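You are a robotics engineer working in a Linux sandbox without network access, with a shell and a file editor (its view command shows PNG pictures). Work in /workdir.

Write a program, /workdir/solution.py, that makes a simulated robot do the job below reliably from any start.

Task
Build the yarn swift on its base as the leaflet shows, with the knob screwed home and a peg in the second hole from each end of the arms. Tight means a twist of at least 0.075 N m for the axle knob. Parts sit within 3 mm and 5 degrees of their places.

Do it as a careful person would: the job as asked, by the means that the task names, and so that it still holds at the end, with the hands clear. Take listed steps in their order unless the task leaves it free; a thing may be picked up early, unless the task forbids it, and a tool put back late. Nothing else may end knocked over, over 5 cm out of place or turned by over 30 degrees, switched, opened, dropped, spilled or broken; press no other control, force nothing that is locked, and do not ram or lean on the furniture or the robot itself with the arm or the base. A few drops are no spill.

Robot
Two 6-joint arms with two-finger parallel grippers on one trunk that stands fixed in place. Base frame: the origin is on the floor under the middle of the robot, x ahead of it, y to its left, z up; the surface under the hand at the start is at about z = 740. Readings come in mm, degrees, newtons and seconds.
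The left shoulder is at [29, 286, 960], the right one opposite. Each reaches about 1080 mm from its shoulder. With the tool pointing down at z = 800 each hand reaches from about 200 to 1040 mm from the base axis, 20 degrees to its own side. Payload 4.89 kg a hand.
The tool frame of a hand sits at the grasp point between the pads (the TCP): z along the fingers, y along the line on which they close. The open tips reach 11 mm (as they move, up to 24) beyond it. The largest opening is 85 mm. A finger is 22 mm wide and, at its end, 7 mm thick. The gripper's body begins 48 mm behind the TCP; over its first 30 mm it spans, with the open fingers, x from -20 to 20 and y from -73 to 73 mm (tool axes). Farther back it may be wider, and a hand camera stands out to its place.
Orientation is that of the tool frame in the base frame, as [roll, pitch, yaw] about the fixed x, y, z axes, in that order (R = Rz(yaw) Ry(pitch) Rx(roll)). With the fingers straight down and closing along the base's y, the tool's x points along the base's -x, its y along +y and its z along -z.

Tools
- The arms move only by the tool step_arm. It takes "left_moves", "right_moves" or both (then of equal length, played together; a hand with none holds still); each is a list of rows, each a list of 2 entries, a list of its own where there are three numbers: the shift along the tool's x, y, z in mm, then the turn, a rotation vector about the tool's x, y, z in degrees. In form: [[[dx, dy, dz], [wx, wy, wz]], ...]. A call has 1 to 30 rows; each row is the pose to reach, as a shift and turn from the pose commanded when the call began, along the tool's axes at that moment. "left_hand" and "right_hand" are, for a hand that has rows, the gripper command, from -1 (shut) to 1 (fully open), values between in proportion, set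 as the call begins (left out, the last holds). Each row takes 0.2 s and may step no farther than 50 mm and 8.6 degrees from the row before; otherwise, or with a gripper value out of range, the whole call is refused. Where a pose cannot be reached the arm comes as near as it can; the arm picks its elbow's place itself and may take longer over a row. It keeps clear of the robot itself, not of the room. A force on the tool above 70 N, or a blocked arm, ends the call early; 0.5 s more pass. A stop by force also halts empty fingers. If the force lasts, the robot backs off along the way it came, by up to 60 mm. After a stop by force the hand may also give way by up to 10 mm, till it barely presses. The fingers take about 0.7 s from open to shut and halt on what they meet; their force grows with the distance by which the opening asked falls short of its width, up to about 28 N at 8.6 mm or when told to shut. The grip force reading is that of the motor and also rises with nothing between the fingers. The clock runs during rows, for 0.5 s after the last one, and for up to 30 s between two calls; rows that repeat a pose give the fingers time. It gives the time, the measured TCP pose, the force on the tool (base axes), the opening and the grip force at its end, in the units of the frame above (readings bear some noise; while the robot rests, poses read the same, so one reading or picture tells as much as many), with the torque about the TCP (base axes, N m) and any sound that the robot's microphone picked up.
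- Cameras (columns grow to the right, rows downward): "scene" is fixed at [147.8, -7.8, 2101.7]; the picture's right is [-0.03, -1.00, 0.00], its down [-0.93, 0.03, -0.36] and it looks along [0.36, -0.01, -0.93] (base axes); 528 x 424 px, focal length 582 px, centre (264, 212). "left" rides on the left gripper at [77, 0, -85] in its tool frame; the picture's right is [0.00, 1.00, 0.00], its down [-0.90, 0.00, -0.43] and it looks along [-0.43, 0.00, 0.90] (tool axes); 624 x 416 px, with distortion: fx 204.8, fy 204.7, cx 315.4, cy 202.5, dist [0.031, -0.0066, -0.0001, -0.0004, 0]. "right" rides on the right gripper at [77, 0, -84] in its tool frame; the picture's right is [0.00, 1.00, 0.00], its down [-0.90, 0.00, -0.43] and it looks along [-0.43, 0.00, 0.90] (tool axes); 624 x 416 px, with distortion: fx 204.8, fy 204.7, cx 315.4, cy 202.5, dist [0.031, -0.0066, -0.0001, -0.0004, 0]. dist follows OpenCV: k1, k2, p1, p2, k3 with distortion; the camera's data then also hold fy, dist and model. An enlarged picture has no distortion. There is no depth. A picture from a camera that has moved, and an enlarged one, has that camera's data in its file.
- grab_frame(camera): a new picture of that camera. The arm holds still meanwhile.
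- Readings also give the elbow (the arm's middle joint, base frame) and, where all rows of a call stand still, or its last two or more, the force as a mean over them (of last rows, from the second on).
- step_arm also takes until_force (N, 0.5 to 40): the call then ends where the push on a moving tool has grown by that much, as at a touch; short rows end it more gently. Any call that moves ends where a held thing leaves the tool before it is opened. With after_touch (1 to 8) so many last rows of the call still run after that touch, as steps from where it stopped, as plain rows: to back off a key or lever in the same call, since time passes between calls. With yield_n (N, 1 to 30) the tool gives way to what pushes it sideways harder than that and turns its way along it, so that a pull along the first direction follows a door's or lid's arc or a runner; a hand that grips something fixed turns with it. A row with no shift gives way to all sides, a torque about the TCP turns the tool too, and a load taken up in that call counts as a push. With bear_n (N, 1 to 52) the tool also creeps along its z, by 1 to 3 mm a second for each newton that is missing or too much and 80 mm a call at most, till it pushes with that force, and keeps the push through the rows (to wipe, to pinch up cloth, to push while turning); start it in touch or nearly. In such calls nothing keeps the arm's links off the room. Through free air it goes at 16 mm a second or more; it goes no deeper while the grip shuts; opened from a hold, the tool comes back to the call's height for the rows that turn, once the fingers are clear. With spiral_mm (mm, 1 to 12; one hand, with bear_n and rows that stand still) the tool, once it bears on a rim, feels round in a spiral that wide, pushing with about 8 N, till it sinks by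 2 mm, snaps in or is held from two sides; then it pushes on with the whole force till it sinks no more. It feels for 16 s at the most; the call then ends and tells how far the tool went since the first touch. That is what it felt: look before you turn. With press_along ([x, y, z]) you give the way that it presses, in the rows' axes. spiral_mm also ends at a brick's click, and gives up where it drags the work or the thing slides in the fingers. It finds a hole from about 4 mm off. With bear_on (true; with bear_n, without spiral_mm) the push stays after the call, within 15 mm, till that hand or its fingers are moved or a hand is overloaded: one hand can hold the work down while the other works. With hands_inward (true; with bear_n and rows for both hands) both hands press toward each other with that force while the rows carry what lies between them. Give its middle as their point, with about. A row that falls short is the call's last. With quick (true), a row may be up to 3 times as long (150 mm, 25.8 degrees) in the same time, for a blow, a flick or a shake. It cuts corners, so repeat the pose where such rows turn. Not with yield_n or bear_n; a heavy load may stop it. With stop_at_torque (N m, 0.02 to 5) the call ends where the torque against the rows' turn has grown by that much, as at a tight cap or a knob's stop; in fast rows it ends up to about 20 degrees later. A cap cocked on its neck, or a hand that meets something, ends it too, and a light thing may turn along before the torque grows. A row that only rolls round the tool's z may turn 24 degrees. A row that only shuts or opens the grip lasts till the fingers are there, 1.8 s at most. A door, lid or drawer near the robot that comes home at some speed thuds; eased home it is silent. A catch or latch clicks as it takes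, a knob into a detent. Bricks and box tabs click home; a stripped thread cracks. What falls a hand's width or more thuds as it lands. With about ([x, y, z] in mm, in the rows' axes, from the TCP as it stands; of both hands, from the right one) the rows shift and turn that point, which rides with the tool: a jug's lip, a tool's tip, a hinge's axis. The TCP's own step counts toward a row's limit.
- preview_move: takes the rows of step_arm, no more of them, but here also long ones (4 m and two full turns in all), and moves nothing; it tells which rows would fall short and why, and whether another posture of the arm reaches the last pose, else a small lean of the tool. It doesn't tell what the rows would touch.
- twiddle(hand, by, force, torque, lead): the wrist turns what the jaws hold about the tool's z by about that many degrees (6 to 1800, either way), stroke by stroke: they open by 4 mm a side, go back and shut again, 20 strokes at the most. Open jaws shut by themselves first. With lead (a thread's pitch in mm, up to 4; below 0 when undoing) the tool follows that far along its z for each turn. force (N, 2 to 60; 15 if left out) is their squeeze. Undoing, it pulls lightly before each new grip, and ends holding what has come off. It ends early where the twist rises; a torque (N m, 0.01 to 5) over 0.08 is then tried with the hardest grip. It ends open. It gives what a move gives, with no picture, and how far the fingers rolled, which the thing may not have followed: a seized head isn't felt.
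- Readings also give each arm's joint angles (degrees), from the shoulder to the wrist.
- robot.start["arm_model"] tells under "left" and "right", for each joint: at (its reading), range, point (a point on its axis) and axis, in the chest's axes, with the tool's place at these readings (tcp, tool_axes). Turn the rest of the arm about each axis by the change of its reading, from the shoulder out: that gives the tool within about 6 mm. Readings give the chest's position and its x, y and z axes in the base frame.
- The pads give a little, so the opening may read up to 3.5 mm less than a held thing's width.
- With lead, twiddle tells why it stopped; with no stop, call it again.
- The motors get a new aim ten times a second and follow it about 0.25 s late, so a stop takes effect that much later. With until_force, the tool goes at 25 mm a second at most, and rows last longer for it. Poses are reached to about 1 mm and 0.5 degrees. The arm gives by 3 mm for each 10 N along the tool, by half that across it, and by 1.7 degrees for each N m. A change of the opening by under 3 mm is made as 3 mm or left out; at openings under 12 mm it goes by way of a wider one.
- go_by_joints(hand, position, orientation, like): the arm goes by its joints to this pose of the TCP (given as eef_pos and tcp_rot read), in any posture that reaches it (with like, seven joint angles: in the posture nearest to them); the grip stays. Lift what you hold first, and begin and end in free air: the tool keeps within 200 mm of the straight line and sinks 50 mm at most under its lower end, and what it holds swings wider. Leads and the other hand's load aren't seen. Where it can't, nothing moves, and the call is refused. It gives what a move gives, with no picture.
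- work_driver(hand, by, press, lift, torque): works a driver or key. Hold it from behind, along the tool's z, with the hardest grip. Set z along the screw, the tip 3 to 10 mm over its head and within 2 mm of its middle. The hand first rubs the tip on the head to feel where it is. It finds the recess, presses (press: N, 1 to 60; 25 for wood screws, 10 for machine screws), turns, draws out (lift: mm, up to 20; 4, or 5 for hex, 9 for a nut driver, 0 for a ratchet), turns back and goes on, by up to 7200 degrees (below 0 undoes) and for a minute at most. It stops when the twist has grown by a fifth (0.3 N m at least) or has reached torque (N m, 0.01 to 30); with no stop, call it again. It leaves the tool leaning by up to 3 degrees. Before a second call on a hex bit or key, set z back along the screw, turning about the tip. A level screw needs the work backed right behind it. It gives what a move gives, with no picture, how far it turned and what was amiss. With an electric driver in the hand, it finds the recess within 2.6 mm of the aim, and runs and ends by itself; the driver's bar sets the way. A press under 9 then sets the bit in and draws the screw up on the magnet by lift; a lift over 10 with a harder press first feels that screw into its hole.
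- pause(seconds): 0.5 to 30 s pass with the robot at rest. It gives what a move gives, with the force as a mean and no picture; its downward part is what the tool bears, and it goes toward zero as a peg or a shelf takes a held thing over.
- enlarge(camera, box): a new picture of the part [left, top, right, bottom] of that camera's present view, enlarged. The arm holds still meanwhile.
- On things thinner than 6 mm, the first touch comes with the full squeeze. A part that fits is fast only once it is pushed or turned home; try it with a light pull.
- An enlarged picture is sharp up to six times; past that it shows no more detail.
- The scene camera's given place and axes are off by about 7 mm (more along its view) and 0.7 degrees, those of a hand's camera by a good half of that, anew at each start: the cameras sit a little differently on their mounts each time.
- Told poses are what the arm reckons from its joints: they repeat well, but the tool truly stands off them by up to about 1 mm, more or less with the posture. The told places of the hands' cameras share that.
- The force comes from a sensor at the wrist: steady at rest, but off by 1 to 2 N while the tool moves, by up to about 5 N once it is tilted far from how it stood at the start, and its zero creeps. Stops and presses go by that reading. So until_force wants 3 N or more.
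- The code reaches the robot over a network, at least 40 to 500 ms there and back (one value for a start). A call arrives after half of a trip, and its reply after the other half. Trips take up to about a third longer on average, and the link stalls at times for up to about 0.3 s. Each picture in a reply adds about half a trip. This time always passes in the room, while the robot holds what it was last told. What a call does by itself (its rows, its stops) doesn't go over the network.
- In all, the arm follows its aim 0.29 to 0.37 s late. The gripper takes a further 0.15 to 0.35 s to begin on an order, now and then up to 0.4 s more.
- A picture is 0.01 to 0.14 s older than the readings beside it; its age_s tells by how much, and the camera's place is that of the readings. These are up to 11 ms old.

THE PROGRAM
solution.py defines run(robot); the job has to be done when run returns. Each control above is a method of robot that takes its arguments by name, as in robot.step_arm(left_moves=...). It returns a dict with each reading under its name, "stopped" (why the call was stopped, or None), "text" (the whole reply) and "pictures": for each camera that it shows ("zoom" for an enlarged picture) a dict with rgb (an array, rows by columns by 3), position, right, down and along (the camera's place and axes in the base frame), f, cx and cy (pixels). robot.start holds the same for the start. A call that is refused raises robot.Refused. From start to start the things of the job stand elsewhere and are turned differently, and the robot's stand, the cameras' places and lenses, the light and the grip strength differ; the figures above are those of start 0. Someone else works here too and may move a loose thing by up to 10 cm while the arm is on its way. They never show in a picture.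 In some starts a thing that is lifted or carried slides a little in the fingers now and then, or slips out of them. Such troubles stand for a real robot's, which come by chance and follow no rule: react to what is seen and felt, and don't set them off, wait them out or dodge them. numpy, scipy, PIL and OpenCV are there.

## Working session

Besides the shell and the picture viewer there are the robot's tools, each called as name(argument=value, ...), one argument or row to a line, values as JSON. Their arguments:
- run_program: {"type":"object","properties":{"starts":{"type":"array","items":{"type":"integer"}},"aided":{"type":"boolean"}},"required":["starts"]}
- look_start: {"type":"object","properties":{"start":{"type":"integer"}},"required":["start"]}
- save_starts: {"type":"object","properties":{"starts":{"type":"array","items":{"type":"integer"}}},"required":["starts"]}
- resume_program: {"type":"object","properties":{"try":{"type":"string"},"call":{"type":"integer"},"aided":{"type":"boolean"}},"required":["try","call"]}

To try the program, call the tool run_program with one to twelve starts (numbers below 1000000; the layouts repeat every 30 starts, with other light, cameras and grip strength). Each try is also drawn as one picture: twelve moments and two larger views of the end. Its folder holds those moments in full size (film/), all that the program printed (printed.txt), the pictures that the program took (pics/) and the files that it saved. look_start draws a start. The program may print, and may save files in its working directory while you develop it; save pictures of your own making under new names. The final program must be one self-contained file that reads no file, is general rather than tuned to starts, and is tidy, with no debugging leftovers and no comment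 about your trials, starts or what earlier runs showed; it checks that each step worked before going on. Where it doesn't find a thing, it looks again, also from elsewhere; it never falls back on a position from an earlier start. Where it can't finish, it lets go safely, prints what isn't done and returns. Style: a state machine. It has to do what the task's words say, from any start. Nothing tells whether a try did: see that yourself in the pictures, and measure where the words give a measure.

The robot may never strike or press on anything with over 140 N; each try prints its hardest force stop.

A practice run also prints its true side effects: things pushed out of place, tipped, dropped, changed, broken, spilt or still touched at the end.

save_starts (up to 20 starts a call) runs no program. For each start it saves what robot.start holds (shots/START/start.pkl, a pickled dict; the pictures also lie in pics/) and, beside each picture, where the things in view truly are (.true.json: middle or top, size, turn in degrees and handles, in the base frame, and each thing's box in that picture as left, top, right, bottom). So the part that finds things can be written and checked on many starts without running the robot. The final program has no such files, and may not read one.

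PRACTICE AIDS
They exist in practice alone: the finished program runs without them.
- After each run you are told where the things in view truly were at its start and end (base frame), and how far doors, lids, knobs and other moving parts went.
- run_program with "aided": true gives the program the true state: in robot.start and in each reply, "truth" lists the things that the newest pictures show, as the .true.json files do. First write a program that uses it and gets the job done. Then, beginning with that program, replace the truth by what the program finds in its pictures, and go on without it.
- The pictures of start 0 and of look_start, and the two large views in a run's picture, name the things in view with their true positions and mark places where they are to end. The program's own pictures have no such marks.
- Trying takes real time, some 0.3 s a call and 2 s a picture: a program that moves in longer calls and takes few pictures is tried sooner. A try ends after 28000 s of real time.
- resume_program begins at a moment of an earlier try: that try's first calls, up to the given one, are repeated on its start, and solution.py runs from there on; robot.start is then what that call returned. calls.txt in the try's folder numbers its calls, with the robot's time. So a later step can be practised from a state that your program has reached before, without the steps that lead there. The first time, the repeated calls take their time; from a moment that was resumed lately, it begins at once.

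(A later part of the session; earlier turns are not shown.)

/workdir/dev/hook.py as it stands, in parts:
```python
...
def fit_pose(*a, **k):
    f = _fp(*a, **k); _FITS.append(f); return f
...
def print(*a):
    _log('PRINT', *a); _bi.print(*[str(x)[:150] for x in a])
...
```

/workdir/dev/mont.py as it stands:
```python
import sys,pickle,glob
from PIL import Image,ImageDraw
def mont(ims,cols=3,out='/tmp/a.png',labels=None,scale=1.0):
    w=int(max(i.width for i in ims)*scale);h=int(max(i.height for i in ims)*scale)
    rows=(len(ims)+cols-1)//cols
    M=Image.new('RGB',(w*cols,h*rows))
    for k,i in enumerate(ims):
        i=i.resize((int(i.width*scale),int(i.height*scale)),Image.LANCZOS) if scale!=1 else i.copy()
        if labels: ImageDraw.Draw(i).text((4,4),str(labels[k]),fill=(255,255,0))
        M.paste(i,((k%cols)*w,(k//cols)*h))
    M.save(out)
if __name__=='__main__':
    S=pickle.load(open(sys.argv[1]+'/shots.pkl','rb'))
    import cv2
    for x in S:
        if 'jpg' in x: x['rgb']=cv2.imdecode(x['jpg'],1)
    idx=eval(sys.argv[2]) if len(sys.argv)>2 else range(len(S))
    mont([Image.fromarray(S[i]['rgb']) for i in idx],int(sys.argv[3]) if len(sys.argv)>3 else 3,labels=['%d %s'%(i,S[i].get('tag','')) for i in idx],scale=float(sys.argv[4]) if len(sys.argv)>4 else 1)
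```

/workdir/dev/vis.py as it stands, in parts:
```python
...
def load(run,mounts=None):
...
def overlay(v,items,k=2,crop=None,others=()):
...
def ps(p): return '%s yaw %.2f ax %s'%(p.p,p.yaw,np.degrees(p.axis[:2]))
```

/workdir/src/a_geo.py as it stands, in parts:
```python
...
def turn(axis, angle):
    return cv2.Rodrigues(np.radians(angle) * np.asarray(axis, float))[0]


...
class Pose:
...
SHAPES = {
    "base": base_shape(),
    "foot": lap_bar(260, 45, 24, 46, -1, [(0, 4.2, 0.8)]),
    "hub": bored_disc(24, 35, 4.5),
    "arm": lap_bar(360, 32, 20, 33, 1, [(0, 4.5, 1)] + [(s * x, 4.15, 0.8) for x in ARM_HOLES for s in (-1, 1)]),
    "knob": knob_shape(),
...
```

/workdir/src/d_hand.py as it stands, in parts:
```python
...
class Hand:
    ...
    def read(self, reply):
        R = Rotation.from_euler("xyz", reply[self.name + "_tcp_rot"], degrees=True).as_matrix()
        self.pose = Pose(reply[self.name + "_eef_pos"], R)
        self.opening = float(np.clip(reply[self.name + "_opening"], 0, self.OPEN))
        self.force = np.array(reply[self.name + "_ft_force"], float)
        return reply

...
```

```bash
cd /workdir && sed -n '/hub insert/,$p' runs/015_start5/log.txt | grep -v "== .* \(choose\|inspect\|grasp\|release\)\|plan \|'until_force': 7" | cut -c1-215 | head -48; sed -n '/hub insert/,/hub release/p' runs/015_start0/log.txt | cut -c1-150
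```

```text
[77 168s] == hub insert right pic 29
[78 173s]   . step_arm {'until_force': 5} [702.2, 0.9, 798.3] F [-0.2, 0.0, 0.8] T [-0.01, -0.04, 0.02] op 48.1 stopped in row 19 (right hand): the force on the tool change 
[81 178s] == hub check right pic 29
[85 183s]   refit hub True s0.70 n410 [0.7, 0.7] [701.34   0.45 781.73] y87.4 ax[-0.  0.] d [-0.04  0.16  0.52] T[-0.7 -0.5  0.7] y28.0 t0
[90 195s]   refit arm True s0.62 n1019 [0.62, 0.62, 0.59, 0.59, 0.45, 0.22] [706.53 370.97 758.13] y175.6 ax[-0.  0.] d [-0.51  0.28 -0.03] T[ 1.5 -1.   0.1] y-4.0 t0
[92 199s]   refit arm True s0.58 n266  [706.31 371.12 758.24] y175.5 ax[-0.1  0. ] d [-0.22  0.15  0.1 ] T[ 1.3 -0.9  0.2] y-4.0 t0
[98 210s]   hold s0.45/0.63 [39.88 -0.57 21.6 ] d [-0.56 -0.58  4.13] [ 0.02 -2.35  0.12] alt [-0.56 -0.58  4.13] [ 0.02 -2.35  0.12] T[ 0.7 -0.8 -0.6] y-4.0 t2
[98 210s] == lower arm align left pic 35
[102 217s]   refit base True s0.61 n304  [702.85  -0.42 751.59] y89.7 ax[-0. -0.] d [ 1.46 -0.77 -0.12] T[ 0.8 -0.4 -0.4] y-90.0 t0
[104 219s]   hold s0.67/0.68 [39.93 -0.48 21.39] d [ 0.05  0.09 -0.2 ] [0.07 0.11 0.03] alt [ 0.1   0.15 -0.33] [-0.1   0.2  -0.03] T[ 1.  -1.1  0.3] y-45.0 t0
[106 224s]   settle x2 goal [732.   -28.94 865.3 ] miss [ 0.2   0.14 -0.3 ] [ 0.   -0.12  0.24] slack/roll [94.29 20.2 ]
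[106 224s] == lower arm insert left pic 38
[107 227s]   . step_arm {'until_force': 5} [732.0, -29.8, 828.8] F [-0.7, -0.1, 0.4] T [-0.1, -0.04, 0.03] op 31.9 stopped in row 11 (left hand): the force on the tool changed 
[110 232s] == lower arm check left pic 38
[114 238s]   refit arm True s0.66 n983 [0.66, 0.66, 0.65, 0.64, 0.51, 0.35] [703.15   0.13 809.4 ] y134.7 ax[0.  0.1] d [0.32 0.56 0.81] T[ 1.1 -0.9  0.4] y-45.0 t0
[118 245s]   refit arm True s0.63 n833 [0.63, 0.63, 0.54, 0.53, 0.4, 0.2] [711.21 433.89 758.45] y175.6 ax[0.  0.1]v d [-0.61  0.28  0.33] T[ 1.2 -1.1  0.4] y-4.0 t180
[120 248s]   refit arm True s0.59 n213  [711.29 433.99 758.45] y175.5 ax[0. 0.]v d [0.08 0.1  0.  ] T[ 1.3 -1.   0.5] y-4.0 t180
[126 259s]   hold s0.60/0.63 [39.26 -0.66 18.18] d [ 0.13 -0.73  0.67] [ 0.05 -0.48  0.33] alt [ 0.13 -0.73  0.67] [ 0.05 -0.48  0.33] T[ 1.  -0.3 -0.6] y-4.0 t179
[126 259s] == upper arm align left pic 44
[130 267s]   refit base True s0.65 n260  [702.71  -0.69 751.77] y89.7 ax[ 0.  -0.1] d [-0.14 -0.27  0.18] T[ 0.7 -0.7 -0.2] y-90.0 t0
[130 267s]   refit arm True s0.65 n716  [702.84  -0.09 809.22] y134.7 ax[0.1 0.1] d [-0.16  0.05 -0.36] T[ 0.8 -1.1  0.2] y-45.0 t0
[132 269s]   hold s0.66/0.68 [39.41 -0.56 17.92] d [ 0.15  0.1  -0.25] [-0.02  0.08  0.  ] alt [ 0.38  0.06 -0.65] [0.14 0.27 0.01] T[-0.1 -0.8 -0.1] y45.0 t179
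[133 272s]   settle x1 goal [730.3   27.49 863.55] miss [ 0.1   0.01 -0.15] [-0.13  0.16  0.03] slack/roll [135.37 -65.2 ]
[133 272s] == upper arm insert left pic 47
[134 275s]   . step_arm {'until_force': 5} [730.9, 28.3, 834.8] F [-0.3, 0.1, -1.3] T [0.01, -0.07, -0.02] op 31.9 stopped in row 10 (left hand): the force on the tool changed 
[136 281s]   . step_arm {'until_force': 5} [730.1, 26.9, 826.8] F [-0.1, 0.2, 0.3] T [-0.01, -0.04, 0.0] op 31.9 stopped in row 3 (left hand): the force on the tool changed  
[139 286s] == upper arm check left pic 47
[143 291s]   refit arm True s0.67 n796 [0.68, 0.67, 0.57, 0.57, 0.45, 0.16] [702.58  -2.41 809.53] y-135.3 ax[ 0.  -0.1]v d [-0.15 -1.66  0.76] T[ 0.6 -1.4  0.5] y-45.0 t0
[148 304s]   refit knob True s0.79 n213 [0.78, 0.79] [ 578.67 -383.88  758.27] y3.6 ax[-0. -0.] d [-0.09 -0.3   2.26] T[-0.3  0.1  0.3] y-81.0 t0
[150 308s]   refit knob True s0.80 n97  [ 578.44 -383.69  758.22] y3.6 ax[-0.1 -0. ] d [-0.22  0.2  -0.05] T[-0.6  0.3  0.2] y-81.0 t0
[156 320s]   hold s0.78/0.78 [-0.15 -0.18 20.04] d [-0.19 -0.19  0.46] [-0.06 -0.36  0.02] alt [-0.6  -0.17  0.9 ] [-0.17 -1.17 -0.02] T[-0.3 -0.3 -0.1] y-81.0 t0
[156 320s] == knob align right pic 53
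[160 327s]   refit base True s0.66 n283  [701.16  -0.05 751.67] y90.2 ax[-0. -0.] d [-1.55  0.64 -0.1 ] T[-0.8 -0.  -0.3] y-90.0 t0
[162 329s]   hold s0.81/0.82 [-0.32 -0.15 20.34] d [-0.17  0.03  0.3 ] [-0.09  0.06  0.03] alt [-0.65  0.05  0.98] [-0.11 -0.23  0.01] T[-0.6  0.  -0.2] y-55.0 t1
[163 332s]   settle x1 goal [700.92  -0.11 866.01] miss [-0.32 -0.09  0.19] [-0.09 -0.05  0.2 ] slack/roll [145.26   1.22]
[163 332s] == knob insert right pic 56
[164 334s]   . step_arm {'until_force': 5} [701.3, -0.2, 857.1] F [-0.8, -0.3, 1.1] T [0.03, -0.11, 0.0] op 31.3 stopped in row 3 (right hand): the force on the tool changed 
[164 334s] == knob screw right pic 56
[165 400s]   . twiddle {'hand': 'right', 'by': 1080, 'force': 15, 'torque': 0.12, 'lead': 1.25} [701.9, 0.2, 853.6] F [-0.6, 0.0, -0.2] T [0.0, -0.1, -0.01] op 47.6  ['fingers rolled: 1050.0', 'strokes: 7']
[166 468s]   . twiddle {'hand': 'right', 'by': 1080, 'force': 15, 'torque': 0.12, 'lead': 1.25} [701.6, 0.1, 850.8] F [-0.7, 0.0, -0.2] T [0.0, -0.11, 0.0] op 47.6  ['fingers rolled: 900.0', 'strokes: 6']
[167 505s]   . twiddle {'hand': 'right', 'by': 1080, 'force': 15, 'torque': 0.12, 'lead': 1.25} [702.1, 0.3, 851.0] F [-0.9, 0.1, 0.0] T [-0.02, -0.13, 0.01] op 47.6 the twist at the wrist rose to the torque asked f
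[170 509s] == knob check right pic 56
[174 514s]   refit knob True s0.78 n214 [0.78, 0.78] [701.02  -0.07 829.96] y90.3 ax[-0. -0.] d [-0.13  0.03  0.29] T[-1.  -0.1 -0. ] y-59.0 t0
[178 522s]   refit peg True s0.79 n216 [0.78, 0.79] [ 794.41 -373.36  807.34] y-4.9 ax[-0.1 -0.1] d [ 0.03 -0.97 -1.38] T[-0.6 -0.4  0.3] y-81.0 t0
[180 525s]   refit peg True s0.77 n110  [ 794.48 -373.11  807.08] y-4.9 ax[-0.2 -0.1] d [ 0.06  0.24 -0.26] T[-0.5 -0.1  0.1] y-81.0 t0
[186 537s]   hold s0.66/0.72 [15.03 -0.06 58.95] d [-2.01 -0.11  4.89] [ 0.14  2.13 -0.07] alt [-2.01 -0.11  4.89] [ 0.14  2.13 -0.07] T[ 3.1  0.5 -3.6] y-81.0 t0
[186 537s] == peg 1 align right pic 62
[190 546s]   refit arm False s0.12 n427  [701.68  -2.11 809.64] y-134.2 ax[-0. -0.]v d [ 0.63 -0.34  0.21] T[-0.3 -2.1  0.6] y-53.0 t0
[78 165s] == hub insert right pic 29
[79 170s]   . step_arm {'until_force': 5} [652.0, -49.9, 797.8] F [0.3, -1.0, 0.7] T [0.14, 0.07, 0.02] op 47.7 stopped in row 19 (right hand): the fo
[79 170s] == hub release right pic 29
```

```bash
cd /workdir && cat > dev/t7.py <<'E'
exec(open('/workdir/dev/vis.py').read())
V,m=load('015_start5')
v=V[61];k,p,R=v.s['hold'];P=v.tool@Pose(p,R)
a=fit_pose([v],SHAPES[k],P,[.7,.7,.7,.4,.6,.4],2,frame=v.tool.R)
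b=fit_pose([v],SHAPES[k],v.tool@Pose([15.03,-.06,58.95],turn(Y,2.13)@R),[5,1.5,5,1,8,1],2,frame=v.tool.R)
print(a.score,b.score,ps(a.pose),ps(b.pose),[t for t in v.truth if 'peg' in t['name']][-1])
mont([overlay(v,[(SHAPES[k],a.pose)],2,(P.p+Z*-10,520,700)),overlay(v,[(SHAPES[k],b.pose)],2,(P.p+Z*-10,520,700)),Image.fromarray(V[62].s['rgb'])],3)
E
python dev/t7.py
```

```text
0.6723271360104819 0.6731885644788199 [ 794.76 -372.79  866.55] yaw -4.89 ax [-0.26 -0.03] [ 799.79 -372.31  861.56] yaw -4.89 ax [3.08 0.26] {'name': 'skein peg', 'centre': [795.0, -373.0, 867.0], 'size': [14.0, 14.0, 112.0], 'yaw': -81.0, 'tilt': 0, 'foot_top_z': [811.0, 923.0]}
```

View /tmp/a.png

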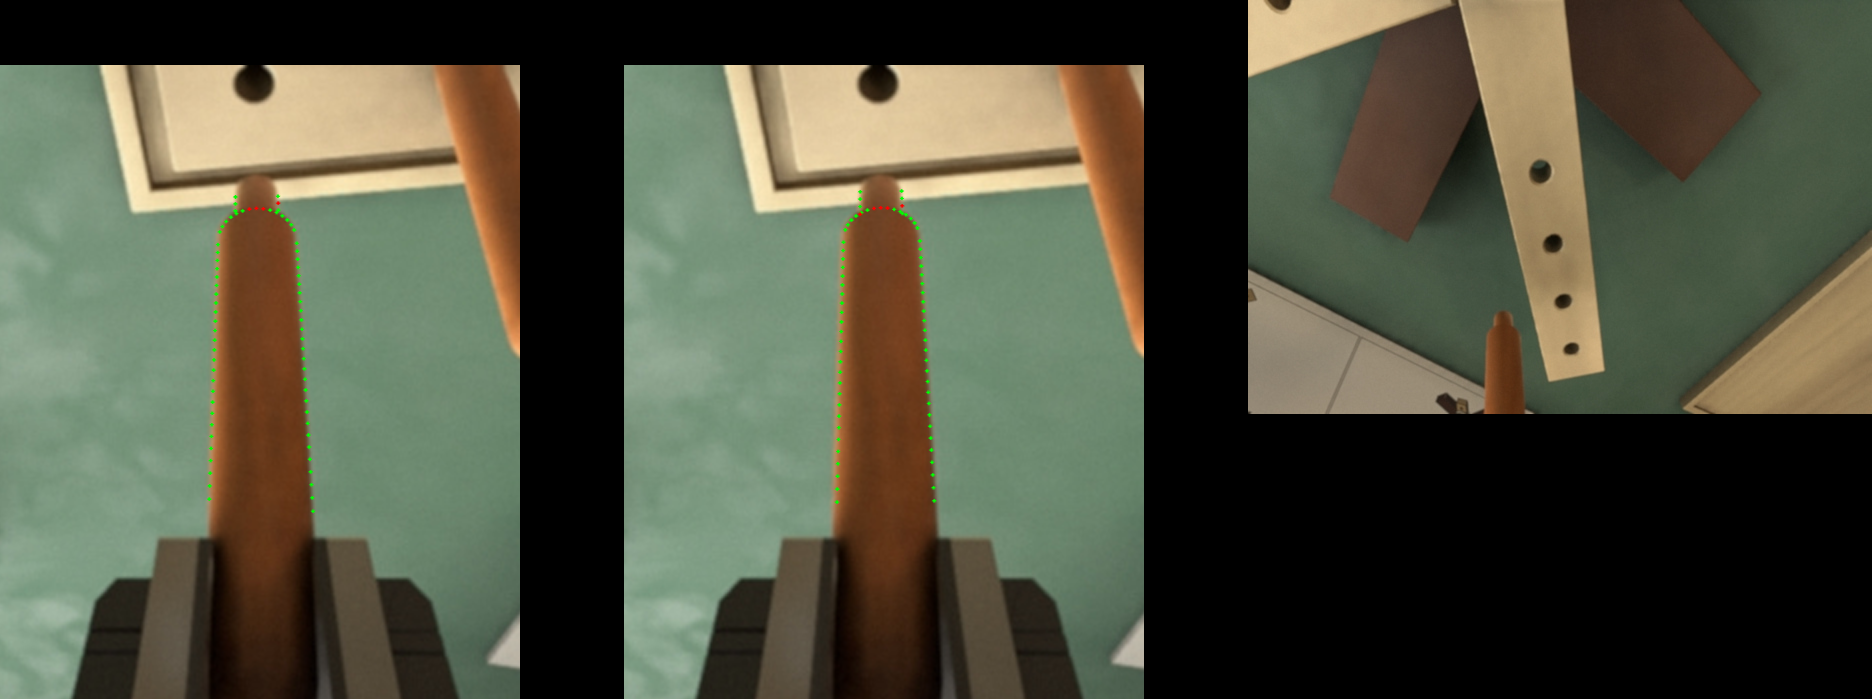

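```bash
cd /workdir && python dev/mont.py runs/015_start5 "[61,55,46]" 3 0.8
```

```text
(no output)
```

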